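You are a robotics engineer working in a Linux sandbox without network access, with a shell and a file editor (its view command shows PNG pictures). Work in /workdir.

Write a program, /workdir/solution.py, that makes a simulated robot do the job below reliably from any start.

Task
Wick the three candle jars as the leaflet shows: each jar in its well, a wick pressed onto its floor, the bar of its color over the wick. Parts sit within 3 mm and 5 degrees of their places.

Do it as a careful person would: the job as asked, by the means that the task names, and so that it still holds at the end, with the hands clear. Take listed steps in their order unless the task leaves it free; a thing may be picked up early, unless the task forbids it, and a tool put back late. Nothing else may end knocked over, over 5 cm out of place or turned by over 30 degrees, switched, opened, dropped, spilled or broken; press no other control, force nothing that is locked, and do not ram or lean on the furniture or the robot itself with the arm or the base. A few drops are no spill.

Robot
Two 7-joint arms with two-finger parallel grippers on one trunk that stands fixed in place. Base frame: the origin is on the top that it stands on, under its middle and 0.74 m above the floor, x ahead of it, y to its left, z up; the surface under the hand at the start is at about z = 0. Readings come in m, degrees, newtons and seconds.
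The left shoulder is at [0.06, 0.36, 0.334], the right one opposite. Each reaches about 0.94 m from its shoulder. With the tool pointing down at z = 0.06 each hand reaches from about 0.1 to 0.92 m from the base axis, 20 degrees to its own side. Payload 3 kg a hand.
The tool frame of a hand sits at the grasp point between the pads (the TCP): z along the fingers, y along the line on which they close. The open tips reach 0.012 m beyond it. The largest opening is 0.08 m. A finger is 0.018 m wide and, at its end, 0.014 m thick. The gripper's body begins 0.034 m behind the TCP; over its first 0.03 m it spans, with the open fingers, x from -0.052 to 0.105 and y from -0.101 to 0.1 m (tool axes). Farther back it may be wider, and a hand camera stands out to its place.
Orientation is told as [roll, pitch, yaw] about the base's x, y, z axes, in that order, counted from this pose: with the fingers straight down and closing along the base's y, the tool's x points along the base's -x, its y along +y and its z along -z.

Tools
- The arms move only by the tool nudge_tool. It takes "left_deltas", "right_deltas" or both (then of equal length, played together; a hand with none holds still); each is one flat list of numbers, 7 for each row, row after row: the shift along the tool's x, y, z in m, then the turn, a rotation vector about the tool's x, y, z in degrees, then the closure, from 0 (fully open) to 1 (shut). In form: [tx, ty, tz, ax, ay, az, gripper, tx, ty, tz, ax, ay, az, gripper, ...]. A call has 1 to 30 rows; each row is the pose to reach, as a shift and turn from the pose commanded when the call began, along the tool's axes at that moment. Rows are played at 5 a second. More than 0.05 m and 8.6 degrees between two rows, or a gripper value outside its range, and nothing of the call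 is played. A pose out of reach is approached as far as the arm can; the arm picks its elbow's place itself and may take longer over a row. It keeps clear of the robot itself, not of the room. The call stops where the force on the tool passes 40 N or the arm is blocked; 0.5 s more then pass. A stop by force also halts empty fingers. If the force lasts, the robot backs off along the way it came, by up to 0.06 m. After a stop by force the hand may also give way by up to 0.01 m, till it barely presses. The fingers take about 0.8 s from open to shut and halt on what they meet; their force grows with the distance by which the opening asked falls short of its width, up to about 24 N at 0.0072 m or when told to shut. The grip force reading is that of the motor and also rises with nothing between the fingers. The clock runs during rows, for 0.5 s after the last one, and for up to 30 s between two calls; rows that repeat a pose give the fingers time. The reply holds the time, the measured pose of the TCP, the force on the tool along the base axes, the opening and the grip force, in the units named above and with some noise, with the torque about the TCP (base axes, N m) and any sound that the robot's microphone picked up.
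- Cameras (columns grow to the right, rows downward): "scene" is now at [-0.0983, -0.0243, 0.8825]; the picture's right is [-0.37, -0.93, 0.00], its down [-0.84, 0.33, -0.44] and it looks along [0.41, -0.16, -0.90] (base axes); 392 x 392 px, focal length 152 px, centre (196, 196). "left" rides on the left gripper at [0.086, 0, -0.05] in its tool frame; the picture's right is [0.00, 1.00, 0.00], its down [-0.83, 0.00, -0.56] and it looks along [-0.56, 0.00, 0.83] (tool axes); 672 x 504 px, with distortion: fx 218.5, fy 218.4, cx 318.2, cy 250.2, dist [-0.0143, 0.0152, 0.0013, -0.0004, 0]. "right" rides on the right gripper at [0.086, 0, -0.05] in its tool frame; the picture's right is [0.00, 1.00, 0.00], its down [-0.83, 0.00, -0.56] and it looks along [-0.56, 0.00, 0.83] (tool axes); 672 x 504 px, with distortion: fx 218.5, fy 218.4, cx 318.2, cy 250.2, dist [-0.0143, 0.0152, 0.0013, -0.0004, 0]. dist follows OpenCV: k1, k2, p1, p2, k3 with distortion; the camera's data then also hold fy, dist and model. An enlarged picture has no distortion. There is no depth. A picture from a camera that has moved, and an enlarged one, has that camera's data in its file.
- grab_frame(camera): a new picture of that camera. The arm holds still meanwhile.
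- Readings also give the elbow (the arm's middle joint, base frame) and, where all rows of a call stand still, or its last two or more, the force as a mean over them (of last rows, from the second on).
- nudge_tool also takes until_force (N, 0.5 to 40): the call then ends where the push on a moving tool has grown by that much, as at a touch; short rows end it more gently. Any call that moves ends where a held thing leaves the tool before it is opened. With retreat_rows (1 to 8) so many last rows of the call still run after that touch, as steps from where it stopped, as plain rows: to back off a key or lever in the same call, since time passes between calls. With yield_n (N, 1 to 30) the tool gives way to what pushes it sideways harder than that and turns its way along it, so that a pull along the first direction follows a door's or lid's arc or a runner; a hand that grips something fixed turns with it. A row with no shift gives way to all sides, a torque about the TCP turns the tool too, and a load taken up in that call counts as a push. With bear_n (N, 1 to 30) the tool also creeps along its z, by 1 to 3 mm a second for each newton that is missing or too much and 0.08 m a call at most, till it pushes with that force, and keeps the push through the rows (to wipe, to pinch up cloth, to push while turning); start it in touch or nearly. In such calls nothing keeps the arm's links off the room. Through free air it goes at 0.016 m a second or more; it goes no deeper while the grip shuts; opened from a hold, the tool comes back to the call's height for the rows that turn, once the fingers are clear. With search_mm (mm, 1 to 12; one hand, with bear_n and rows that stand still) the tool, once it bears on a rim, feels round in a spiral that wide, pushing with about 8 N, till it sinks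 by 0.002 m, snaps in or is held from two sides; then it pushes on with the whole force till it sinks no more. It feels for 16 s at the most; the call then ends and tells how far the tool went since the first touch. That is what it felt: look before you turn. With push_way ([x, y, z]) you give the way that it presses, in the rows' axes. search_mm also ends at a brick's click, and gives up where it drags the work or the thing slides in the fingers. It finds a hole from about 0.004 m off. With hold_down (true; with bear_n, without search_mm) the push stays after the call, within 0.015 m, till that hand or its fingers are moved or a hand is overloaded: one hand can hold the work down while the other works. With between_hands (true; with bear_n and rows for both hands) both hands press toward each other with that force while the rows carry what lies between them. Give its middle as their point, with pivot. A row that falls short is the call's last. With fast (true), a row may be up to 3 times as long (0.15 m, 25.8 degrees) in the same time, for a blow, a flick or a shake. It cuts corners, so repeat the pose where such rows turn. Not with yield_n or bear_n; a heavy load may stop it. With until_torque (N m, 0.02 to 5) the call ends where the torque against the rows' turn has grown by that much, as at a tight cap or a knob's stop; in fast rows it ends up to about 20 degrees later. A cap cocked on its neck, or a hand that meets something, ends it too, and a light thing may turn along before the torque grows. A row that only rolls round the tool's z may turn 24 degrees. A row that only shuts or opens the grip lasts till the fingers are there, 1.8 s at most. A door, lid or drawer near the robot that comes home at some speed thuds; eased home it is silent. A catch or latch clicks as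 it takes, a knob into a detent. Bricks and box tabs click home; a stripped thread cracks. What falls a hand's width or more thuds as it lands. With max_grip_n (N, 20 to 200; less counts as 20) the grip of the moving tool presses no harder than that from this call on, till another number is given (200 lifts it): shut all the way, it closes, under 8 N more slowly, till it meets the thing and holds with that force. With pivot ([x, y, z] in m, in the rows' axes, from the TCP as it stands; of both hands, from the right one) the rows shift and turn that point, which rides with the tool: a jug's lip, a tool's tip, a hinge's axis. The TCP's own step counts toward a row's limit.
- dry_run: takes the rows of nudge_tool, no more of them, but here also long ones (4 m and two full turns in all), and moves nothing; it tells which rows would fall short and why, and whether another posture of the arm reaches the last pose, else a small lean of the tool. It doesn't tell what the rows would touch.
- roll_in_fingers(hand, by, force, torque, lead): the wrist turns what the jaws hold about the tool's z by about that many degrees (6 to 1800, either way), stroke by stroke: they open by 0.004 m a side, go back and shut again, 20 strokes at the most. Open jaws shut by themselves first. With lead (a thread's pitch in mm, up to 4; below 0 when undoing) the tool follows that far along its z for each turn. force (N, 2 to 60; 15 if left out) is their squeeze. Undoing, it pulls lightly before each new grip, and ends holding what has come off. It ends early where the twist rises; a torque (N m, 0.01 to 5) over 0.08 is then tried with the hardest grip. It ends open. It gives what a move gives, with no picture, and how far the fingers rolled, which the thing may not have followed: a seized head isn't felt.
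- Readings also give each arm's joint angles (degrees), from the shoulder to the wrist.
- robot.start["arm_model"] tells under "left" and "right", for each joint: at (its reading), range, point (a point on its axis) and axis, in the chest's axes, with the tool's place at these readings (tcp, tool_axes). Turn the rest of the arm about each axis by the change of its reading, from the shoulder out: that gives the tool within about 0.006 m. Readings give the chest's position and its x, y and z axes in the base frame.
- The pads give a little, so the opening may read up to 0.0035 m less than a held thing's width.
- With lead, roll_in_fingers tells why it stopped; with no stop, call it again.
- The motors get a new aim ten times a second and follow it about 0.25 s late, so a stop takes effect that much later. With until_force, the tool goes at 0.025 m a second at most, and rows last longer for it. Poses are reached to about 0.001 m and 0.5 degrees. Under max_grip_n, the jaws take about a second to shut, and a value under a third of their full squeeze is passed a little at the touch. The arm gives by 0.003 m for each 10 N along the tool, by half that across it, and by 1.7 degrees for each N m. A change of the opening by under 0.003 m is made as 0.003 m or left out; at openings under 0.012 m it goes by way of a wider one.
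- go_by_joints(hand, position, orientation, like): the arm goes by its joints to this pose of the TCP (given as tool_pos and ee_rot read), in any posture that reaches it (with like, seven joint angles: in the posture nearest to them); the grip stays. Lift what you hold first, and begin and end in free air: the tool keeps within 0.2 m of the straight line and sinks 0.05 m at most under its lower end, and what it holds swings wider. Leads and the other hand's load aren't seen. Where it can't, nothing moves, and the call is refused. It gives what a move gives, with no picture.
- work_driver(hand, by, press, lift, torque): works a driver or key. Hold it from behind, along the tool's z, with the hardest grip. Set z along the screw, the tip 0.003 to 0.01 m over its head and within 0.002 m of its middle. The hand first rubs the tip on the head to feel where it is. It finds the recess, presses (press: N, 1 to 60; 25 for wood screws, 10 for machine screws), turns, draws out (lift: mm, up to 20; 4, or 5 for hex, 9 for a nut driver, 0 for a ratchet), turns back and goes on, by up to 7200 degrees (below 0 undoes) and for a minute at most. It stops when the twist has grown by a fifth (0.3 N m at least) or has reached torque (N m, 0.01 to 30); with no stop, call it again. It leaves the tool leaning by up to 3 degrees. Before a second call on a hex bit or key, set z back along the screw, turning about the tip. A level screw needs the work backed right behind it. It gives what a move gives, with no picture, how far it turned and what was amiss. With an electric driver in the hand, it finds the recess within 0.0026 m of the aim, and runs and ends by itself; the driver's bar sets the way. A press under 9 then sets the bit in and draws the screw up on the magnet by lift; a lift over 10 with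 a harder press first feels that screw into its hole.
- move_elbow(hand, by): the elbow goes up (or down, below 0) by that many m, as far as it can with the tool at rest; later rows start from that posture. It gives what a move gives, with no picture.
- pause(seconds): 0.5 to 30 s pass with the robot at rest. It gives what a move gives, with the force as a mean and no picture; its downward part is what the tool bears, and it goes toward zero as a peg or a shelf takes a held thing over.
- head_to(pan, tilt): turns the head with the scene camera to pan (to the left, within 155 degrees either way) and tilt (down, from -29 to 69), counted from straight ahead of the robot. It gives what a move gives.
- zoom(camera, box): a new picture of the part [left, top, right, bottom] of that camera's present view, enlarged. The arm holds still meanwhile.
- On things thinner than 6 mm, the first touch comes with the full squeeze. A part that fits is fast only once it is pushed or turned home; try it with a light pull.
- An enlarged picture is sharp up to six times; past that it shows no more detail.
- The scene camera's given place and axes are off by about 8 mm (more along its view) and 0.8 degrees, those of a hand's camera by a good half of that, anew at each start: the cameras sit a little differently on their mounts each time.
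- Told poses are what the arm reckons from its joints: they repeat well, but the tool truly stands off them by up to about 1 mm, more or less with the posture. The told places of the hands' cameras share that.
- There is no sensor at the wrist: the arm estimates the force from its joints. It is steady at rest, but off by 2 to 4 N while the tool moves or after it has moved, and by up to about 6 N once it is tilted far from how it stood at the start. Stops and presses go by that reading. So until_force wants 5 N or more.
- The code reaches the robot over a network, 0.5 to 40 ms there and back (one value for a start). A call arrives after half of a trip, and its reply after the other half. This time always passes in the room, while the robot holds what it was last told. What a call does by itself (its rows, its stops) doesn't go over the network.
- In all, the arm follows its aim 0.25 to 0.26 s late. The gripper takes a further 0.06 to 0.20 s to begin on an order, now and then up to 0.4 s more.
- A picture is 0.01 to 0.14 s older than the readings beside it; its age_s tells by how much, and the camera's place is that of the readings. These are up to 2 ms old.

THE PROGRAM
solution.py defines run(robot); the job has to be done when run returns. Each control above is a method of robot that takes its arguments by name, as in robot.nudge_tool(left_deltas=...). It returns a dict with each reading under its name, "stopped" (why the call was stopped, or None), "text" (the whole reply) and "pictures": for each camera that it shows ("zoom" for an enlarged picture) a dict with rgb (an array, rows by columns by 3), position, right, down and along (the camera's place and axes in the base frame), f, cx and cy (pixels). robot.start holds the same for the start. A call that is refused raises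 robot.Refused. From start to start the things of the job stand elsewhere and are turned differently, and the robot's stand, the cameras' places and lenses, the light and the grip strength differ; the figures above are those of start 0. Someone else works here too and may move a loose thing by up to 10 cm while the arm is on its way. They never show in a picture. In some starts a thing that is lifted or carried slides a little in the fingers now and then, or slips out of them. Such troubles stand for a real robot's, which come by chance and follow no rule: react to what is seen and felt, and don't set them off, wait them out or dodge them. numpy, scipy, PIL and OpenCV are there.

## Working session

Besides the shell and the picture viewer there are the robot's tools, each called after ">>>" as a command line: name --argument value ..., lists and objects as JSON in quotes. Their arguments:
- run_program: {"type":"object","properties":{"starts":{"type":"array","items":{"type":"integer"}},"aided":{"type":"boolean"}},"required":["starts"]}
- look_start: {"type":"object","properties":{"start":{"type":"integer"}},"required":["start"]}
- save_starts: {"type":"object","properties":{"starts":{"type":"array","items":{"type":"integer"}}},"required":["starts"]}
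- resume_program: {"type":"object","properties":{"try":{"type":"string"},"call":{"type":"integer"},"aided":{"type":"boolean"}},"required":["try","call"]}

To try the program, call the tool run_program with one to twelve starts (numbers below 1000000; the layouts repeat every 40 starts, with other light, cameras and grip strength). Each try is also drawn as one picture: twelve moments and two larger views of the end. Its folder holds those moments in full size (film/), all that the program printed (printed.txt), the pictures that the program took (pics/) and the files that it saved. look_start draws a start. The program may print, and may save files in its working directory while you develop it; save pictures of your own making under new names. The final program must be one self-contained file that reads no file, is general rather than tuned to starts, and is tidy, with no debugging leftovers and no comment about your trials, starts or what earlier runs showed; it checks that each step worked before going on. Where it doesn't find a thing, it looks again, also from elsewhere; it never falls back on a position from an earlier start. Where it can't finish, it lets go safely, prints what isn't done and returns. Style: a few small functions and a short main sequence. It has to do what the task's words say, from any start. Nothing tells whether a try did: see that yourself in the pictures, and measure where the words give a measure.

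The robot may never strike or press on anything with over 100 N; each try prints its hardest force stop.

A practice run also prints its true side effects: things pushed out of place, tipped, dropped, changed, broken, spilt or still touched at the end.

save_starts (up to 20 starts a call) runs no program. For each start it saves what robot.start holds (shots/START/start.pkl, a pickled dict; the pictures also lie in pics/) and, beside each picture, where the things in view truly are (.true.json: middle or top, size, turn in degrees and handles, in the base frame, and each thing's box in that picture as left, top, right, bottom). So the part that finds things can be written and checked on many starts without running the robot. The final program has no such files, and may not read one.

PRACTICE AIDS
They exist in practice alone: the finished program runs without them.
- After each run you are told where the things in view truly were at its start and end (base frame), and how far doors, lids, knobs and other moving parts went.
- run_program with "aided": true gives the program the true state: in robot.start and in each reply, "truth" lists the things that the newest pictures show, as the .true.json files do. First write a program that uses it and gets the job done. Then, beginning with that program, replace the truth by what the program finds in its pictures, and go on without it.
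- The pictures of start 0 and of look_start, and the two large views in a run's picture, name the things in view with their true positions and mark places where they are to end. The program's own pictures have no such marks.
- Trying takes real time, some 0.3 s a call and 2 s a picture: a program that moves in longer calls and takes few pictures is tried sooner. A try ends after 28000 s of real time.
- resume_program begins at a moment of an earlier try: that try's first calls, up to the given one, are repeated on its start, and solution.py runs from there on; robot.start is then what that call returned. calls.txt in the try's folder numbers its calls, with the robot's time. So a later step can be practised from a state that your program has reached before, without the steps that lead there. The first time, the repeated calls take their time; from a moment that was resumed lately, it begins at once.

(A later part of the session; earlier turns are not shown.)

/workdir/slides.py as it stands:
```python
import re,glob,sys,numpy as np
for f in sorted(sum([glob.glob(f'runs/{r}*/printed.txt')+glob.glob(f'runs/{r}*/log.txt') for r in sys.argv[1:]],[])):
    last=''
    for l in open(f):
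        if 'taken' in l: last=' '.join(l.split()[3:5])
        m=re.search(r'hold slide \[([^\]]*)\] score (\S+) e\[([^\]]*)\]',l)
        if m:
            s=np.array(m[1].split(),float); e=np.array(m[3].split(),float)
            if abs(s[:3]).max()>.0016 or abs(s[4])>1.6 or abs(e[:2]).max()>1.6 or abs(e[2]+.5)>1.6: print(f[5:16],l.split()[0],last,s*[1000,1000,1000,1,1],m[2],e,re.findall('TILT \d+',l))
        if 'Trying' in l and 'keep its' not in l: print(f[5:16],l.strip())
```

```bash
cd /workdir; for s in 45 52 36 20; do echo "== $s"; grep -v dry runs/015_start$s/log.txt | grep -B2 -A3 -m1 "left the tool" | cut -c1-210; done; python3 slides.py 015 2>/dev/null | grep -v Trying
```

```text
== 45
[39 49s] grip green jar [ 0.1594  0.0218  0.048  60.     30.    ] polar [  0.3946  75.4049   0.048  -15.4049  30.    ] merit 0.01396685515004801
[45 58s] taken green jar [ 0.1591  0.0206  0.0302 60.      0.    ] score 0.79 e[-0.9 -1.4 29.7] w 0.0499 hold [  0.0233   0.      -0.0417  -0.2606 -29.6997]
[47 60s]   nudge {} [0.2292, -0.2129, 0.1027] [0.8, 29.6, 46.0] w 0.0142 F [-0.8, 0.7, 1.1] [] the held thing left the tool; the comman
[47 60s] Trying again: the arm was held up on its way (stopped in row 11 (right hand): the held thing left the tool; the commanded pose is now the measured one).
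[50 63s] NOT HOME green jar off mm [-2.1  1.   0.   0. ] score 0.54 e[ -8.5 -13.8 -24.5] TILT 12
[53 65s] survey [ 0.3148 -0.139   0.2195] orange wick e[ 0.9 -1.7 -0.8] | green wick e[ 0.6 -2.1 -0.8] | blue wick e[ 0.8 -2.  -0.8] | orange jar e[-0.2 -0.6 -0.5] | green jar e[ -5.1 -10.8 -24.5] TILT 12 | blu
== 52
[78 89s] grip blue jar [ 0.403   0.4436  0.06   15.     30.    ] polar [ 0.353  13.6923  0.06    1.3077 30.    ] merit 0.013999760581540193
[84 97s] taken blue jar [ 0.4027  0.4428  0.03   14.9502  0.2996] score 0.89 e[-0.2 -0.1 29.5] w 0.0568 hold [  0.0299   0.      -0.0521  -0.2603 -29.8001]
[86 98s]   nudge {} [0.426, 0.3813, 0.1404] [-0.1, 29.8, 2.3] w 0.0467 F [-0.8, 1.6, -0.4] [] the held thing left the tool; the comman
[86 98s] Trying again: the arm was held up on its way (stopped in row 5 (left hand): the held thing left the tool; the commanded pose is now the measured one).
[91 103s] survey [0.5395 0.3879 0.2198] orange bar e[-0.2  0.5 -0.5]y-0.2 | blue bar e[-0.3  0.8 -0.5]y0.4
[95 110s] survey [ 0.157  -0.0006  0.2205] orange wick e[ 0.8  1.1 -0.8] | green wick e[ 0.2  0.5 -0.8] | blue wick e[-0.5  0.2 -0.8] | orange bar e[ 0.3  0.5 -0.5]y1.0 | green bar e[ 0.4  1.2 -0.5]y0.9 | blue 
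== 36
== 20
[66 74s] grip green jar [ 0.3059 -0.1296  0.048  45.     30.    ] polar [ 0.337  43.1359  0.048   1.8641 30.    ] merit 0.013999513525783155
[73 82s] taken green jar [ 0.305  -0.1304  0.0301 45.     -0.    ] score 0.76 e[-1.  -1.4 29.6] w 0.0508 hold [  0.0237   0.      -0.0415  -0.     -30.1   ]
[75 84s]   nudge {} [0.2744, -0.1755, 0.0862] [0.2, 29.8, 33.0] w 0.0067 F [1.2, -1.1, -1.1] [] the held thing left the tool; the comman
[75 84s] Trying again: the arm was held up on its way (stopped in row 5 (right hand): the held thing left the tool; the commanded pose is now the measured one).
[80 88s] survey [ 0.3604 -0.1023  0.2201] orange wick e[ 0.9 -0.9 -0.8] | green wick e[ 0.9 -0.3 -0.8] | blue wick e[ 0.6 -0.4 -0.8] | green jar e[-0.4  0.5 -0.5] | blue jar e[-0.6 -1.1 -0.5] | orange bar e[-1.
[83 92s] survey [ 0.3253 -0.1206  0.1082] orange wick e[-0.4 -0.2 -0.8] | green jar e[-0.6 -0.1 -0.5]
015_start20 [141 orange wick [ 0.6  0.4 -1.   0.   0. ] 0.95 [ 0.4  0.4 -2.9] ['TILT 1']
015_start20 [163 green wick [ 1.8 -0.1 -4.   0.   1. ] 0.96 [ 1.8  2.1 -6. ] ['TILT 1']
015_start20 [188 blue wick [ 0.6  0.4 -1.   0.   0. ] 0.85 [ 1.   0.2 -3.1] []
015_start23 [45 orange jar [-0.1  0.   1.   0.  -0.5] 0.85 [-2.7  0.1  0.6] []
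015_start23 [48 orange jar [0.2 0.  0.  0.  0. ] 0.86 [-2.   0.3  0.6] ['TILT 1']
015_start23 [66 green jar [ 0.   0.   0.5  0.  -0.5] 0.83 [-1.8  0.2 -0.2] []
015_start23 [69 green jar [0.2 0.4 0.5 0.  0. ] 0.84 [-2.2  0.8  0. ] []
015_start23 [132 green wick [-1.8 -0.4  0.   0.   1. ] 0.92 [-0.9  0.  -0.3] []
015_start43 [111 orange wick [ 0.2  0.  -1.   0.   0. ] 0.95 [ 1.2  1.  -2.9] ['TILT 1']
015_start46 [173 orange wick [ 0.1  0.  -1.   0.   0.5] 0.88 [ 1.3  1.5 -2.3] []
015_start46 [200 green wick [ 1.   0.1 -3.5  0.   1. ] 0.93 [ 2.  -0.2 -5.2] []
015_start46 [219 blue wick [-0.   0.9 -3.   0.   1. ] 0.94 [ 1.   0.1 -3.7] []
015_start46 [222 blue wick [ 0.2  0.  -0.5  0.   0. ] 0.93 [ 1.5 -0.5 -4. ] ['TILT 1']
015_start49 [113 orange wick [ 0.2  0.  -1.   0.   0. ] 0.96 [ 0.7  0.2 -2.2] ['TILT 1']
015_start53 [48 orange jar [-0.  0.  0.  0.  0.] 0.85 [-2.1  0.  -0.9] []
015_start53 [70 green jar [-0.  0.  0.  0.  0.] 0.84 [-1.7 -0.3 -0.1] []
015_start53 [108 blue jar [-0.  -0.4 -0.5  0.   0. ] 0.81 [-1.8  0.3 -1. ] []
015_start53 [131 orange wick [-0.2  0.  -0.5  0.   0. ] 0.89 [-0.3  0.7 -2.2] []
```

```bash
cd /workdir; cut -c1-220 runs/015_start44/log.txt; echo == 23; cut -c1-220 runs/015_start23/log.txt | sed -n '/HOME green wick/,$p' | head -12; echo == 53;  cut -c1-200 runs/015_start53/log.txt | sed -n '/HOME blue wick/,$p' | grep -v survey | head -16; echo == 36; cut -c1-200 runs/015_start36/log.txt | sed -n '/HOME blue wick/,$p' | head -8; echo == 20; cut -c1-200 runs/015_start20/log.txt | sed -n '/HOME orange bar/,$p' | head -8
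```

```text
[5 6s] tray (array([ 0.3193, -0.2986,  0.    , 45.375 ,  0.    ]), np.float32(0.53180915)) leaflet (array([ 0.51  , -0.1119,  0.    , 61.25  ,  0.    ]), np.float32(0.642417))
[18 23s] Stopped: the tray's screws could not be measured. Not done: orange jar, green jar, blue jar, orange wick, green wick, blue wick, orange bar, green bar, blue bar
[20 25s] end real 68 s, cpu 4 s
== 23
[142 163s] HOME green wick off mm [ 0.1 -0.1  0.   0. ] score 0.84 e[-1.6  0.6 -0.8]
[145 166s] survey [0.1493 0.0713 0.1482] orange bar e[-1.  -0.2 -0.5]y-0.2
[148 170s] survey [ 0.1834 -0.0371  0.2203] blue wick e[-1.2  1.1 -0.8] | orange bar e[-0.8 -0.9 -0.5]y-0.4 | blue bar e[-0.6  0.8 -0.5]y-0.2
[151 173s] survey [0.1496 0.0726 0.1483] orange bar e[-1.  -0.1 -0.5]y-0.5
[154 177s] survey [ 0.1839 -0.0354  0.2201] blue wick e[-1.2  0.9 -0.8] | orange bar e[-0.6 -0.9 -0.5]y-0.5 | blue bar e[-0.6  0.9 -0.5]y0.2
[157 180s] survey [0.1501 0.072  0.1479] orange bar e[-1.2 -0.3 -0.5]y-0.1
[160 184s] survey [ 0.1837 -0.0362  0.22  ] blue wick e[-1.   1.  -0.8] | orange bar e[-0.5 -0.8 -0.5]y-0.5 | blue bar e[-0.3  0.8 -0.5]y-0.1
[160 184s] Trying again: the blue wick does not keep its place.
[165 189s] survey [ 0.1838 -0.0361  0.2205] blue wick e[-1.   0.7 -0.8] | orange bar e[-0.6 -1.1 -0.5]y-0.2 | blue bar e[-0.7  0.7 -0.5]y-0.0
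[168 192s] survey [0.1503 0.0717 0.1477] orange bar e[-1.  -0.2 -0.5]y-0.3
[171 196s] survey [ 0.1835 -0.0368  0.2199] blue wick e[-1.2  1.3 -0.8] | orange bar e[-0.9 -0.7 -0.5]y-0.3 | blue bar e[-0.4  1.1 -0.5]y0.2
[174 199s] survey [0.1505 0.0723 0.1483] orange bar e[-0.9 -0.1 -0.5]y-0.2
== 53
[183 211s] HOME blue wick off mm [0. 0. 0. 0.] score 0.78 e[-0.3  0.1 -0.8]
[186 216s] grip orange bar [  0.2856  -0.1674   0.018  242.4062  30.    ] polar [  0.5736 -66.8446   0.018  -50.7492  30.    ] merit 0.013648486328965943
[192 224s] taken orange bar [ 0.2871 -0.1637  0.0309 62.5937  0.1   ] score 0.98 e[-0.9  0.3 30.4]y0.6 w 0.0576 hold [   0.0054    0.       -0.017  -179.6587   29.9024]
[193 224s]   dry left hand would fall short: row 12, 13, 14, 15, 16, 17, 18, 19, 20, 21, 22, 23, 24, 25, 26, 27 (row 12: the arm would meet the other arm; short by 0.035 m and 4.0 degrees; another pos
[194 224s]   dry left hand would fall short: row 10, 11, 12, 13, 14, 15, 16, 17, 18, 19, 20, 21, 22, 23, 24, 25, 26, 27, 28, 29 (row 10: the arm would meet the other arm; short by 0.017 m and 2.0 degr
[195 224s]   dry left hand would fall short: row 11, 12, 13, 14, 15, 16, 17, 18, 19, 20, 21, 22, 23, 24, 25, 26, 27, 28, 29, 30 (row 11: the arm would meet the other arm; short by 0.004 m and 0.0 degr
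[196 224s]   dry left hand would fall short: row 9, 10, 11, 12, 13, 14, 15, 16, 17, 18, 19, 20, 21, 22, 23, 24, 25, 26, 27, 28, 29, 30 (row 9: the arm would meet the other arm; short by 0.023 m and 3.
[197 224s]   dry left hand would fall short: row 9, 10, 11, 12, 13, 14, 15, 16, 17, 18, 19, 20, 21, 22, 23, 24, 25, 26, 27, 28, 29, 30 (row 9: the arm would meet the other arm; short by 0.009 m and 0.
[198 224s]   dry left hand would fall short: row 9, 10, 11, 12, 13, 14, 15, 16, 17, 18, 19, 20, 21, 22, 23, 24, 25, 26, 27, 28, 29, 30 (row 9: the arm would meet the other arm; short by 0.009 m and 0.
[202 230s]   nudge {'until_force': 6} [0.2853, -0.1678, 0.0174] [-0.5, 29.9, -117.8] w 0.0576 F [0.9, -1.8, 1.0] [] the force on the tool changed by as much
[204 233s] put down
[207 234s] grip orange bar [  0.2857  -0.1653   0.018  242.6562  30.    ] polar [  0.5717 -66.7514   0.018  -50.5924  30.    ] merit 0.01365060081344054
[213 242s] taken orange bar [ 0.2867 -0.1631  0.0303 62.6127  0.0002] score 0.97 e[-0.3  0.9 29.8]y0.6 w 0.0576 hold [  0.0075   0.      -0.0163 179.881   30.0995]
[217 247s]   nudge {'until_force': 6} [0.281, -0.1396, 0.0179] [-0.1, 30.1, -111.0] w 0.0576 F [-0.8, -2.1, -0.1] [] the force on the tool changed by as much
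[219 249s] put down
[219 249s] made room [ 0.2817 -0.1379  0.     69.      0.    ]
== 36
[185 217s] HOME blue wick off mm [0.4 0.1 0.  0. ] score 0.74 e[ 0.5  0.6 -0.8]
[187 220s] attempt open orange bar 0.001
[189 222s] attempt open orange bar -0.001
[191 225s] attempt open orange bar -0.003
[193 227s] attempt open orange bar -0.003
[195 229s] attempt open orange bar -0.003
[197 232s] attempt open orange bar -0.003
[199 234s] attempt open orange bar -0.003
== 20
[221 249s] HOME orange bar off mm [ 0.6 -0.6  0.  -0.3] score 0.91 e[-0.  -0.6 -0.5]y-0.2
[223 252s] attempt open green bar 0.001
[225 254s] attempt open green bar -0.001
[227 256s] attempt open green bar -0.003
[229 258s] attempt open green bar -0.003
[231 261s] attempt open green bar -0.003
[233 263s] attempt open green bar -0.003
[235 265s] attempt open green bar -0.003
```

```bash
cd /workdir && wc -l src/*.py && cat src/a_head.py && cat src/b_vision.py
```

```text
   88 src/a_head.py
  223 src/b_vision.py
  194 src/c_arm.py
  493 src/d_task.py
   74 src/z_dev.py
 1072 total
"""Wick three candle jars: the jars into their wells, a wick into each, then the bars.

A pose is [x, y, z, yaw, tilt] in metres and degrees; the tilt is about the pose's own y.
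The hand's frame sits at the TCP, with z up the fingers and y along the closing line. The hand
works tilted, so that the arm reaches in close to its shoulder, the camera looks straight down
and a wick's end passes beside the palm.
"""
import contextlib
import copy
import itertools

import cv2
import numpy as np
from scipy import ndimage
from scipy.optimize import least_squares
from scipy.spatial.transform import Rotation

# Colour: jar radius, jar height, place of its well along the tray.
JARS = {"orange": (0.0225, 0.046, -0.095),
        "green": (0.0255, 0.058, -0.005),
        "blue": (0.0285, 0.070, 0.092)}
TRAY_TOP, WELL_FLOOR, JAR_FLOOR = 0.024, 0.010, 0.007
SCREWS = np.array([[x, y, 0.025] for x in (-0.034, 0.034) for y in (-0.135, 0.135)])
WICK_LENGTH, BAR_HEIGHT, BAR_FEET = 0.092, 0.015, 0.007
SOCKETS = [[0, y, 0.006] for y in (-0.055, 0, 0.055)]
FULLY_OPEN = 0.08
TILTS = (30, 39, 48)
ENOUGH_ROOM = 0.003
# Where the hand looks for things: distance from its shoulder, bearing toward the other arm.
LOOKOUTS = [(0.26, 75), (0.3, 20), (0.48, -10), (0.28, -40), (0.58, 10), (0.42, 70), (0.2, 110)]


class Trouble(Exception):
    """A step did not work out."""


class NoRoom(Trouble):
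    """The hand has no clear way to where it is wanted."""


# ---------------------------------------------------------------- geometry

def frame(pose):
    """The 4 x 4 matrix of a pose, or those of a list of poses."""
    pose = np.asarray(pose, float)
    matrix = np.tile(np.eye(4), pose.shape[:-1] + (1, 1))
    matrix[..., :3, :3] = Rotation.from_euler("ZY", pose[..., 3:], degrees=True).as_matrix()
    matrix[..., :3, 3] = pose[..., :3]
    return matrix


def pose_of(matrix):
    """The pose nearest to a matrix."""
    yaw = np.arctan2(-matrix[0, 1], matrix[1, 1])
    tilt = np.arctan2(-matrix[2, 0], matrix[2, 2])
    return np.r_[matrix[:3, 3], np.degrees([yaw, tilt])]


def rigid(shift, turn):
    matrix = np.eye(4)
    matrix[:3, :3], matrix[:3, 3] = turn.as_matrix(), shift
    return matrix


def apply(matrix, points):
    return np.asarray(points) @ matrix[..., :3, :3].swapaxes(-1, -2) + matrix[..., None, :3, 3]


def raised(pose, by):
    return pose + np.array([0, 0, by, 0, 0])


def shifted(pose, ahead, aside=0.0):
    """A pose moved on the level, along and across its yaw."""
    cos, sin = np.cos(np.radians(pose[3])), np.sin(np.radians(pose[3]))
    return pose + np.array([ahead * cos - aside * sin, ahead * sin + aside * cos, 0, 0, 0])


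def wrap(angle, period=360):
    return (angle + period / 2) % period - period / 2


def grid(*axes):
    return np.array(list(itertools.product(*axes)), float)


def apart(a, b):
    return np.hypot(a[0] - b[0], a[1] - b[1])


# ---------------------------------------------------------------- shapes

def ring(radius, low, high, count=36, centre=(0, 0), hole=False):
    """Outline of a cylinder, as rows of [x, y, low z, high z, normal x, normal y]."""
    angle = np.linspace(0, 2 * np.pi, count, endpoint=False)
    normal = np.column_stack([np.cos(angle), np.sin(angle)])
    return np.column_stack([centre + radius * normal, np.full(count, low), np.full(count, high),
                            -normal if hole else normal])


def block(width, length, low, high, count=14, arch=0.0):
    """Outline of a block that is long in y; `arch` is the gap under its long sides."""
    along = np.linspace(-0.38 if arch else -0.47, 0.38 if arch else 0.47, count) * length
    across = np.linspace(-0.4, 0.4, max(5, count // 3)) * width
    return np.array([[s * width / 2, y, low + arch, high, s, 0] for s in (-1, 1) for y in along]
                    + [[x, s * length / 2, low, high, 0, s] for s in (-1, 1) for x in across])


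class Shape:
    """What a thing looks like: its colour, its outline, and the flanks of a cylinder."""

    def __init__(self, colour, outline, flank_radius=0.0, flank_heights=()):
        self.colour, self.outline = colour, outline
        self.flank_radius, self.flank_heights = flank_radius, np.array(flank_heights)
        self.height = outline[:, 3].max()
        self.corners = grid(*[(column.min(), column.max()) for column in
                              (outline[:, 0], outline[:, 1], outline[:, 2:4])])

    def box(self, pose, margin):
        """The corners of the box around the shape at a pose."""
        return apply(frame(pose), self.corners + margin * np.sign(self.corners - self.corners.mean(0)))

    def silhouette(self, eyes):
        """Points on the silhouette and their outward normals, for each place of the eye."""
        xy, normal = self.outline[:, :2], self.outline[:, 4:]
        facing = ((eyes[:, None, :2] - xy) * normal).sum(-1) > 0
        z = np.where(facing, self.outline[:, 2], self.outline[:, 3])
        points = [np.dstack([xy + 0 * z[..., None], z])]
        normals = [np.dstack([normal + 0 * z[..., None], 0 * z])]
        distance = np.hypot(eyes[:, 0], eyes[:, 1])
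        swing = np.arccos(np.minimum(1, self.flank_radius / np.maximum(distance, 1e-6)))
        for sign in (-1, 1):
            angle = np.arctan2(eyes[:, 1], eyes[:, 0]) + sign * swing
            out = np.column_stack([np.cos(angle), np.sin(angle), 0 * angle])[:, None]
            points.append(out * self.flank_radius + self.flank_heights[:, None] * [0, 0, 1])
            normals.append(out + 0 * points[-1])
        return np.hstack(points), np.hstack(normals)


def jar_shapes(colour):
    """A jar as a patch of colour, and with its inner edges for a close look."""
    radius, height, _ = JARS[colour]
    outside, flanks = ring(radius, 0.0005, height - 0.001, 48), np.linspace(0.15, 0.85, 5) * height
    inside = [ring(radius - wall, z, z, count) for wall, z, count in
              ((0.0034, JAR_FLOOR, 24), (0.0034, height - 0.001, 48), (0, height - 0.001, 24))]
    return Shape(colour, outside, radius, flanks), Shape("any", np.vstack([outside, *inside]), radius, flanks)


def bar_shapes(colour, length):
    """A bar as a patch of colour, and with its inner edges for a close look."""
    outside = block(0.02, length, 0, BAR_HEIGHT, arch=BAR_FEET)
    inside = [block(0.02, length, BAR_HEIGHT, BAR_HEIGHT), ring(0.00225, BAR_HEIGHT, BAR_HEIGHT, 20, hole=True),
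              [[x, y * length / 2, 0, BAR_HEIGHT, np.sign(x), 0]
               for x in (-0.01, 0.01) for y in (-0.96, -0.92, -0.88, 0.88, 0.92, 0.96)]]
    return Shape(colour, outside), Shape("any", np.vstack([outside, *inside]))


def leaflet_shape():
    """The foot and the slanted sides of the leaflet, which leans back along its x."""
    foot = [[0, y, 0, 0, -1, 0] for y in np.linspace(-0.2, 0.2, 24)]
    sides = [[0.572 * z, s * 0.21, z, z, 0, s] for s in (-1, 1) for z in np.linspace(0.03, 0.25, 10)]
    return Shape("card", np.array(foot + sides))


TRAY = Shape("wood", block(0.088, 0.29, 0, TRAY_TOP, 30))
SCREW = Shape("wood", ring(0.0035, 0.025, 0.025, 16, hole=True))
WELLS = Shape("any", np.vstack([ring(radius + 0.0024, TRAY_TOP, TRAY_TOP, centre=(0, y), hole=True)
                                for radius, _, y in JARS.values()]))
HOLDER = (Shape("brown", block(0.05, 0.17, 0, 0.014, 20)), Shape("any", block(0.05, 0.17, 0, 0.014, 20)))
WICK = Shape("pale", np.vstack([ring(0.0102, 0.0005, 0.001, 36), ring(0.0018, 0.088, 0.0905, 16)]),
             0.0015, np.linspace(0.012, 0.05, 8))
LEAFLET = leaflet_shape()


# ---------------------------------------------------------------- seeing

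def colour_map(rgb, colour):
    """How strongly each pixel shows a colour; a step of 1 is a clear edge."""
    total = rgb.sum(-1) + 0.1
    r, g, b = np.moveaxis(rgb, -1, 0) / total
    if colour == "any":
        return np.dstack([3 * np.log(total), 12 * (r - b), 12 * (g - b)])
    if colour == "pale":
        return 3 * np.log(total) - 8 * np.ptp(rgb, axis=-1) / total
    if colour == "card":
        return ndimage.grey_closing(3 * np.log(total) + 8 * np.clip(r - b, 0, 0.06), 15)
    strength = {"orange": 12 * (r - g), "blue": 8 * (b - r), "green": 12 * (g - np.maximum(r, b)),
                "brown": 20 * np.minimum(r - g, 0.1), "wood": 12 * np.minimum(g - b, 0.15)}
    return np.maximum(strength[colour], 0)


class Picture:
    """An undistorted, white-balanced picture with the place of its camera."""

    def __init__(self, data, white=255.0, correction=np.eye(4)):
        self.rgb = (data["rgb"] / white).astype(np.float32)
        self.f, self.centre = data["f"], np.array([data["cx"], data["cy"]])
        self.told = np.eye(4)
        self.told[:3] = np.column_stack([data[k] for k in ("right", "down", "along", "position")])
        self.eye = self.told @ correction
        self.maps = {}

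    def pixels(self, points, eye=None):
        eye = self.eye if eye is None else eye
        seen = (points - eye[:3, 3]) @ eye[:3, :3]
        return self.centre + self.f * seen[..., :2] / np.maximum(seen[..., 2:], 1e-3)

    def sample(self, image, points):
        """The image's values at a 2-d array of points; NaN out of view."""
        where = np.clip(self.pixels(points) - 0.5, -9, 9999).astype(np.float32)
        return cv2.remap(image, where, None, cv2.INTER_LINEAR, borderValue=(np.nan,) * 4)

    def grey(self, around):
        """The colour of the table top about a place, for the white balance."""
        spots = grid(*[np.linspace(-0.15, 0.15, 31)] * 2, [0]) + [*around[:2], 0]
        return np.nanmedian(self.sample(self.rgb, spots[None])[0], axis=0) * 255 * 2

    def hide(self, points):
        """Grey out what lies within the hull of these points."""
        hull = cv2.convexHull(np.clip(self.pixels(points), -9999, 9999).astype(np.int32))
        cv2.fillConvexPoly(self.rgb, hull, (0.5, 0.5, 0.5))
        self.maps = {}

    def map(self, colour, blur):
        blur = round(float(np.clip(blur, 0.5, 12)), 1)
        if (colour, blur) not in self.maps:
            self.maps[colour, blur] = cv2.GaussianBlur(colour_map(self.rgb, colour), (0, 0), blur)
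        return self.maps[colour, blur]

    def score(self, shape, poses, width, within=np.eye(4), limit=np.tanh):
        """How much of the shape's silhouette shows as an edge, for each pose (up to 1)."""
        frames = within @ frame(poses)
        eyes = apply(np.linalg.inv(frames), self.eye[None, :3, 3])[:, 0]
        points, normals = shape.silhouette(eyes)
        pixel = np.median(np.linalg.norm(eyes, axis=1)) / self.f
        width = max(width, pixel)
        image = self.map(shape.colour, 0.6 * width / pixel)
        step = (self.sample(image, apply(frames, points - width * normals))
                - self.sample(image, apply(frames, points + width * normals)))
        if step.ndim == 3:
            step = np.linalg.norm(step, axis=2)
        return np.nan_to_num(limit(step)).mean(1)

    def fit(self, shape, pose, reach, finest=0.0005, within=np.eye(4)):
        """The best pose within about `reach` (one for each coordinate) of a guess, and its score."""
        pose, step = np.array(pose, float), np.array(reach, float) / 2
        moves = grid(*[(0, -1, 1, -2, 2) if r else (0,) for r in reach])
        for _ in range(14):
            poses = pose + moves * step
            best = self.score(shape, poses, max(step[:2].max(), finest), within, np.arcsinh).argmax()
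            pose = poses[best]
            if abs(moves[best]).max() < 2 or step[:2].max() > 0.002:
                step = step / 2
            if step[:2].max() < finest / 8:
                break
        return pose, self.score(shape, [pose], max(finest, 0.0012), within)[0]

    def fit_held(self, shape, within, height):
        """How far a thing that is held at a height has slid from the frame that it last had, and the score."""
        def span(limit, step):
            return np.arange(-limit, limit + step / 2, step)

        def about_foot(moves):
            return moves + height * (np.array([0, 0, 1, 0, 0]) - np.pad(frame(moves)[:, :3, 2], ((0, 0), (0, 2))))

        def ranked(moves, width):
            scores = np.hstack([self.score(shape, about_foot(part), width, within, np.arcsinh)
                                for part in np.array_split(moves, 1 + len(moves) // 1000)])
            scores -= abs(moves) @ [15, 15, 15, 0, 0.02]
            return moves[np.argsort(-scores)], scores.max()

        wide = grid(span(0.009, 0.001), span(0.0005, 0.001), span(0.0105, 0.0015) - 0.0045, [0], span(15, 1.5))
        fine = grid(span(0.0008, 0.0002), span(0.0008, 0.0004), span(0.001, 0.0005), [0], span(1, 0.5))
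        stayed, as_before = ranked(fine, 0.0003)
        slid, anew = ranked(np.vstack(ranked(wide, 0.0006)[0][:6, None] + fine), 0.0003)
        slide = about_foot((slid if anew > 1.1 * as_before else stayed)[:1])
        return slide[0], self.score(shape, slide, 0.0008, within)[0]

    def spots(self, shape, size, area):
        """The places on the table where the shape's colour stands out most."""
        cell = size / 4
        ground = np.stack(np.meshgrid(np.arange(*area[0], cell), np.arange(*area[1], cell),
                                      [shape.height * 0.8], indexing="ij"), -1)[:, :, 0]
        top = self.sample(self.map(shape.colour, 1), ground)
        top = np.minimum(np.nan_to_num(top), 3)
        blob = cv2.GaussianBlur(top, (0, 0), 1.5) - 0.7 * cv2.GaussianBlur(top, (0, 0), 6)
        peaks = (blob == ndimage.maximum_filter(blob, 5)) & (blob > 0.2)
        return ground[peaks][np.argsort(-blob[peaks])[:12]]

    def search(self, shape, size, turns, area=((-0.2, 0.95), (-0.85, 0.85))):
        """The best match of a shape anywhere on the table, and its score."""
        offsets = np.arange(-4, 5) * size / 5
        near = grid(offsets, offsets, [0], turns, [0])
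        rough = []
        for x, y, _ in self.spots(shape, size, area):
            scores = self.score(shape, near + [x, y, 0, 0, 0], size / 5)
            rough.append((scores.max(), near[scores.argmax()] + [x, y, 0, 0, 0]))
        reach = [size / 4, size / 4, 0, 8 * (len(turns) > 1), 0]
        fits = [self.fit(shape, pose, reach, 0.001) for _, pose in sorted(rough, key=lambda r: -r[0])[:3]]
        return max(fits, key=lambda fit: fit[1], default=(None, 0))

    def leaflet(self):
        """The leaflet's pose; it faces the robot, so its x points away from it."""
        best = []
        for yaw in range(-76, 77, 4):
            poses = grid(np.arange(0.25, 0.7, 0.01), np.arange(-0.3, 0.3, 0.01), [0], [yaw], [0])
            scores = self.score(LEAFLET, poses, 0.007)
            best.append((scores.max(), poses[scores.argmax()]))
        fits = [self.fit(LEAFLET, pose, [0.01, 0.01, 0, 3, 0], 0.003)
                for _, pose in sorted(best, key=lambda b: -b[0])[:5]]
        return max(fits, key=lambda fit: fit[1])
```

```bash
cd /workdir && cat src/c_arm.py && cat src/z_dev.py && cat build.sh
```

```text
# ---------------------------------------------------------------- keeping clear

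def box_faces(x, y, z, step=0.008):
    """Points on the faces of a box with these spans."""
    points = grid(*[np.linspace(low, high, 2 + int((high - low) / step)) for low, high in (x, y, z)])
    return points[np.isin(points[:, 0], x) | np.isin(points[:, 1], y) | np.isin(points[:, 2], z)]


PALM = np.vstack([box_faces((-0.021, 0.021), (-0.102, 0.102), (0.034, 0.06)),
                  box_faces((-0.03, 0.03), (-0.102, 0.102), (0.06, 0.11), 0.016),
                  box_faces((0.02, 0.053), (-0.018, 0.018), (0.038, 0.078)),
                  box_faces((-0.11, -0.04), (-0.018, 0.018), (0.04, 0.078), 0.012),
                  box_faces((-0.045, 0.045), (-0.09, 0.09), (0.1, 0.145), 0.03),
                  box_faces((-0.048, 0.048), (-0.048, 0.048), (0.145, 0.29), 0.03)])


def hand_points(opening):
    finger = np.vstack([box_faces((-0.009, 0.009), (0, 0.014), (-0.012, 0.008)),
                        box_faces((-0.011, 0.011), (0.004, 0.026), (0.008, 0.034))])
    return np.vstack([PALM, *[(finger + [0, opening / 2, 0]) * [1, side, 1] for side in (-1, 1)]])


# An obstacle: its pose, its half width and half length, the radius around these, its height.
ROBOT = [([0, 0, 0, 0, 0], 0, 0, 0.054, 0.05),
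         ([-0.02, 0, 0, 0, 0], 0.09, 0.03, 0, 0.115),
         ([0.015, 0, 0, 0, -8], 0, 0, 0.03, 1),
         *[([0.01, y, 0, 0, 0], 0.09, 0.08, 0.02, 0.025) for y in (-0.36, 0.36)],
         *[([0.02, y, 0, 0, 0], 0.04, 0, 0.075, 0.15) for y in (-0.36, 0.36)],
         *[([0.06, y, 0, 0, 0], 0, 0, 0.075, 0.45) for y in (-0.36, 0.36)]]


def clearance(points, obstacles):
    """For each set of points, its least distance from the obstacles (0.1 at the most)."""
    least = np.full(len(points), 0.1)
    for pose, half_x, half_y, radius, top in obstacles:
        x, y, z = np.moveaxis(apply(np.linalg.inv(frame(pose)), points), -1, 0)
        aside = np.hypot(np.maximum(abs(x) - half_x, 0), np.maximum(abs(y) - half_y, 0))
        least = np.minimum(least, np.maximum(aside - radius, z - top).min(1))
    return least


def line(start, end, stride=0.03):
    """Evenly spaced poses after `start`, up to `end`."""
    step = end - start
    step[3] = wrap(step[3])
    count = 1 + int(max(np.linalg.norm(step[:3]) / stride, np.linalg.norm(step[3:]) / 7))
    return start + step * np.linspace(0, 1, count + 1)[1:, None]


# ---------------------------------------------------------------- the robot

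class Camera:
    """Takes enlarged pictures, which are free of distortion."""

    def __init__(self, robot, name):
        self.robot, self.name = robot, name
        self.lens = Picture(robot.start["pictures"][name])
        self.white, self.correction = None, np.eye(4)

    def shoot(self, points=None, eye=None):
        """A picture that frames the points, or the whole view."""
        size = self.lens.rgb.shape[1::-1]
        box = np.array([(0, 0), size])
        if points is not None:
            pixels = np.clip(self.lens.pixels(points, eye @ self.correction), 8, np.subtract(size, 8))
            box = np.array([pixels.min(0) - 8, pixels.max(0) + 8])
        data = self.robot.zoom(camera=self.name, box=box.astype(int).ravel().tolist())["pictures"]["zoom"]
        if self.white is None:
            self.white = Picture(data).grey([0.3, 0])
        return Picture(data, self.white, self.correction)


class Arm:
    """The moves of one arm, its fingers and its camera."""

    def __init__(self, robot, side):
        self.robot, self.side, self.sign = robot, side, 1 if side == "left" else -1
        self.shoulder = np.array([0.06, 0.36 * self.sign, 0.334])
        self.opening = FULLY_OPEN
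        self.read(robot.start)
        self.aim = self.at
        self.camera = Camera(robot, side)
        self.mount = np.linalg.inv(self.at) @ self.camera.lens.told

    def read(self, reply):
        turn = Rotation.from_euler("xyz", reply[self.side + "_ee_rot"], degrees=True)
        self.at = rigid(reply[self.side + "_tool_pos"], turn)
        self.pose, self.width = pose_of(self.at), reply[self.side + "_grip_width"]
        self.stopped, self.text = reply["stopped"], reply["text"]

    def look(self, points=None):
        return self.camera.shoot(points, self.at @ self.mount)

    def rows(self, frames):
        steps, flip = np.linalg.inv(self.aim) @ frames, [-1, 1, -1]
        turns = Rotation.from_matrix(steps[:, :3, :3]).as_rotvec(degrees=True)
        closure = np.full(len(steps), 1 - self.opening / FULLY_OPEN)
        rows = np.column_stack([steps[:, :3, 3] * flip, turns * flip, closure])
        return {self.side + "_deltas": rows.ravel().tolist()}

    def follow(self, poses, **options):
        """Play these poses, and tell whether the hand got to the last one."""
        for part in np.array_split(poses, 1 + len(poses) // 22):
            self.read(self.robot.nudge_tool(**self.rows(frame(part)), **options))
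            miss = self.pose - part[-1]
            miss[3] = wrap(miss[3])
            if self.stopped or np.linalg.norm(miss[:3]) > 0.005 or abs(miss[3:]).max() > 2:
                self.aim = frame(self.pose)
                return False
            self.aim = frame(part[-1] + 0.4 * miss)
        return True

    def go(self, pose, stride=0.03, **options):
        return self.follow(line(pose_of(self.aim), pose, stride), **options)

    def settle(self, pose):
        """Go to a pose nearby, as exactly as the arm can."""
        for _ in range(4):
            if not self.go(pose, 0.015):
                raise Trouble("the arm was held up")
            if apart(self.pose, pose) < 0.0006:
                return

    def fingers(self, opening):
        self.opening = min(opening, FULLY_OPEN)
        self.read(self.robot.nudge_tool(**self.rows(self.aim[None])))

    def polar(self, poses):
        """Distance and bearing from the shoulder, z, yaw counted from that bearing, and tilt."""
        x, y, z, yaw, tilt = np.asarray(poses).T
        x, y, middle = x - self.shoulder[0], y - self.shoulder[1], -45 * self.sign
        bearing = np.degrees(np.arctan2(y, x))
        return np.array([np.hypot(x, y), bearing, z, wrap(yaw - bearing - middle) + middle, tilt]).T

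    def unpolar(self, polar):
        distance, bearing, z, yaw, tilt = np.asarray(polar).T
        x, y = distance * np.cos(np.radians(bearing)), distance * np.sin(np.radians(bearing))
        return np.array([x + self.shoulder[0], y + self.shoulder[1], z, yaw + bearing, tilt]).T

    def wrists(self, frames):
        """For each frame of the hand, points along the wrist's axis, and its distance from the shoulder."""
        up, flange = frames[:, :3, 2], apply(frames, [[0, 0, 0.207]])[:, 0]
        across = np.cross(up, (flange - self.shoulder) * [1, 1, 0])
        across /= np.linalg.norm(across, axis=1, keepdims=True)
        wrist = flange + 0.088 * np.cross(up, across)
        return (wrist[:, None] + across[:, None] * np.array([[-0.07], [0], [0.07]]),
                np.linalg.norm(wrist - self.shoulder, axis=1))

    def room(self, poses, points, obstacles):
        """The clearance of hand and wrist at each pose; -1 where it is out of reach."""
        frames = frame(poses)
        wrists, span = self.wrists(frames)
        room = np.minimum(clearance(apply(frames, points), obstacles), clearance(wrists, obstacles) - 0.06)
        twist = self.polar(poses)[:, 3] + 45 * self.sign
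        return np.where((span > 0.18) & (span < 0.7) & (abs(twist) < 155), room, -1)

    def ease(self, poses):
        """1 for a pose that the arm takes with ease; less for a twisted wrist, a folded or stretched arm."""
        span, twist = self.wrists(frame(poses))[1], self.polar(poses)[:, 3]
        strain = ((twist / 100) ** 2 + abs(poses[:, 4] - TILTS[0]) / 15
                  + np.maximum(0.23 - span, 0) / 0.012 + np.maximum(span - 0.65, 0) / 0.025)
        return 1 / (1 + 0.1 * strain)

    def can_follow(self, poses):
        picked = np.unique(np.linspace(0, len(poses) - 1, 30).round().astype(int))
        return "fall short" not in self.robot.dry_run(**self.rows(frame(poses[picked])))["text"]

    def sweep(self, goal, bulge):
        """Poses on a curve around the shoulder, from here to the goal."""
        start, end = self.polar(self.pose), self.polar(goal)
        share = np.linspace(0, 1, 200)[:, None]
        poses = self.unpolar(start + share * (end - start) + np.sin(np.pi * share) * [bulge, 0, 0, 0, 0])
        steps = np.diff(poses, axis=0)
        size = np.maximum(np.linalg.norm(steps[:, :3], axis=1) / 0.028, np.linalg.norm(steps[:, 3:], axis=1) / 6)
        counted = np.r_[0, np.cumsum(size)]
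        return poses[np.searchsorted(counted, np.linspace(0, counted[-1], 2 + int(counted[-1])))]

    def ways(self, goal, points, obstacles):
        """Clear ways to a pose, the low ones first."""
        at_ends = self.room(np.array([self.pose, goal]), points, obstacles).min() - 0.003
        floors = np.arange(min(self.pose[2], goal[2]), 0.42, 0.025)
        for wanted, floor, bulge in itertools.product((0.015, ENOUGH_ROOM), floors, (0, 0.07, -0.07)):
            way = self.sweep(goal, bulge)
            way[:, 2] = np.maximum(way[:, 2], floor)
            way = np.vstack([line(self.pose, way[0]), way[1:], line(way[-1], goal)])
            if self.room(way, points, obstacles).min() > max(min(wanted, at_ends), -0.5):
                yield way

    def route(self, goal, points, obstacles, then):
        """A clear way to a pose that the arm can take, and go on from to `then`; or None."""
        ways = itertools.islice(self.ways(goal, points, obstacles), 0, 12, 2)
        return next((way for way in ways if self.can_follow(np.vstack([way, then]))), None)


# ================= DEV ONLY
import time, pickle, traceback
np.set_printoptions(precision=4, suppress=True, linewidth=220)
DEV = dict(n=0, truth=[], t=0, bench=None, pics={})
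class Spy:
    def __init__(s, r): s.r = r; s.start = r.start; s.Refused = r.Refused
    def __getattr__(s, k):
        f = getattr(s.r, k)
        def g(**kw):
            d = f(**kw); DEV['n'] += 1
            if 'time_s' in d: DEV['t'] = d['time_s']
            if d.get('truth') and k == 'zoom': DEV['truth'] = d['truth']
            extra = [l for l in d['text'].split('\n') if 'heard' in l]
            if k == 'nudge_tool':
                side = 'left' if 'left_deltas' in kw else 'right'
                if d['stopped'] or extra:
                    log('  nudge', {a: b for a, b in kw.items() if 'deltas' not in a}, d[side + '_tool_pos'], d[side + '_ee_rot'], 'w', d[side + '_grip_width'], 'F', d[side + '_wrist_force'], extra, (d['stopped'] or '').split('): ')[-1][:40])
            if k == 'dry_run' and 'short' in d['text']: log('  dry', d['text'][:200].replace('\n', ' '))
            if k == 'zoom':
                b = DEV['bench']
                DEV['pics'][DEV['n']] = dict(truth=d.get('truth'), cor=b.arm.camera.correction if b and b.arm else None, white=b.arm.camera.white if b and b.arm else None, at=b.arm.at if b and b.arm else None, hold=b.hold if b else None, held=b.held.name if b and b.held else None, tray=b.tray if b else None)
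            return d
        return g
_print = print
def log(*a):
    with open('log.txt', 'a') as f: _print(f"[{DEV['n']} {DEV['t']:.0f}s]", *a, file=f)
def print(*a): log(*a); _print(*a)
def true_of(th, pose):
    nm = {'jar': th.colour + ' candle jar', 'bar': th.colour + ' centering bar', 'wick': 'wick', 'holder': 'wick holder'}[th.kind]
    c = [t for t in DEV['truth'] if t['name'] == nm]
    if not c or pose is None: return ''
    mid = apply(frame(pose), [[0, 0, th.shape.height / 2]])[0]
    t = min(c, key=lambda t: np.linalg.norm(t['centre'] - mid))
    return f"e{np.round((mid - t['centre']) * 1000, 1)}" + ('' if th.is_round else f"y{wrap(pose[3] - t['yaw'] - 90, 180):.1f}") + (f" TILT {t['tilt']}" if t['tilt'] else '')
def wrapf(name, after, before=None):
    f = globals()[name]
    def g(*a, **k):
        if before: before(*a)
        r = f(*a, **k); after(r, *a); return r
    globals()[name] = g
LAST = {}
def wrapm(cls, name):
    f = getattr(cls, name)
    def g(*a, **k):
        r = f(*a, **k); LAST[name] = r; return r
    setattr(cls, name, g)
for m in ('fit', 'fit_held', 'search', 'leaflet'): wrapm(Picture, m)
wrapf('choose_arm', lambda r, b: log('tray', LAST['search'], 'leaflet', LAST['leaflet']))
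def _cal(r, b):
    c = b.arm.camera.correction; sc = apply(frame(b.tray), SCREWS)
    res = np.array([np.linalg.norm(p.pixels(sc[i], p.told @ c) - q) * np.linalg.norm(p.told[:3, 3] - sc[i]) / p.f * 1000 for p, i, q in b.sightings])
    log('calib', c[:3, 3], Rotation.from_matrix(c[:3, :3]).as_rotvec(degrees=True), 'tray', b.tray, 'leaflet', b.leaflet, 'res mm', np.round(res, 1))
wrapf('calibrate', _cal)
wrapf('orient_tray', lambda r, b: log('tray', b.tray))
wrapf('survey', lambda r, b: log('survey', b.arm.pose[:3], ' | '.join(f"{t.name} {true_of(t, t.pose)}" for t in r)))
wrapf('approach', lambda r, b, p, g, goal: log('grip', p.name, r, 'polar', b.arm.polar(r), 'merit', b.merit(r, g.opening, [p])))
wrapf('take', lambda r, b, p, g, *_: log('taken', p.name, p.pose, 'score %.2f' % LAST['fit'][1], true_of(p, p.pose), 'w', b.arm.width, 'hold', pose_of(b.hold)))
wrapf('check_hold', lambda r, b: log('hold slide', LAST['fit_held'][0], 'score %.2f' % LAST['fit_held'][1], true_of(b.held, pose_of(b.arm.at @ b.hold)), 'at', b.arm.pose))
wrapf('seat', lambda r, b, goal: log('seated, off mm', np.round((pose_of(b.arm.at @ b.hold) - goal)[:3] * 1000, 1)))
wrapf('is_home', lambda r, b, p: log('HOME' if r else 'NOT HOME', p.name, 'off mm', np.round((LAST['fit'][0] - b.home(p))[:4] * [1000, 1000, 1000, 1], 1), 'score %.2f' % LAST['fit'][1], true_of(p, p.pose)))
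wrapf('put_down', lambda r, b, p: log('put down'))
wrapf('attempt', lambda r, b, p: p.done or log('attempt open', p.name, b.least_room))
wrapf('lay_out', lambda r, b, p: log('made room', p.pose))
_B = Bench.__init__
def _init(s, r): _B(s, r); DEV['bench'] = s
Bench.__init__ = _init
_run = run
def run(robot):
    t = time.time()
    try: _run(Spy(robot))
    finally:
        pickle.dump(DEV['pics'], open('pics.pkl', 'wb')); log('end real %.0f s, cpu %.0f s' % (time.time() - t, time.process_time()))
#!/bin/bash
cd /workdir
cat src/a_head.py src/b_vision.py src/c_arm.py src/d_task.py > final.py
if [ "$1" = final ]; then cp final.py solution.py; else cat final.py src/z_dev.py > solution.py; fi
python3 -c "import ast;ast.parse(open('solution.py').read())" && python3 -B -c "import solution" && wc -l final.py
```

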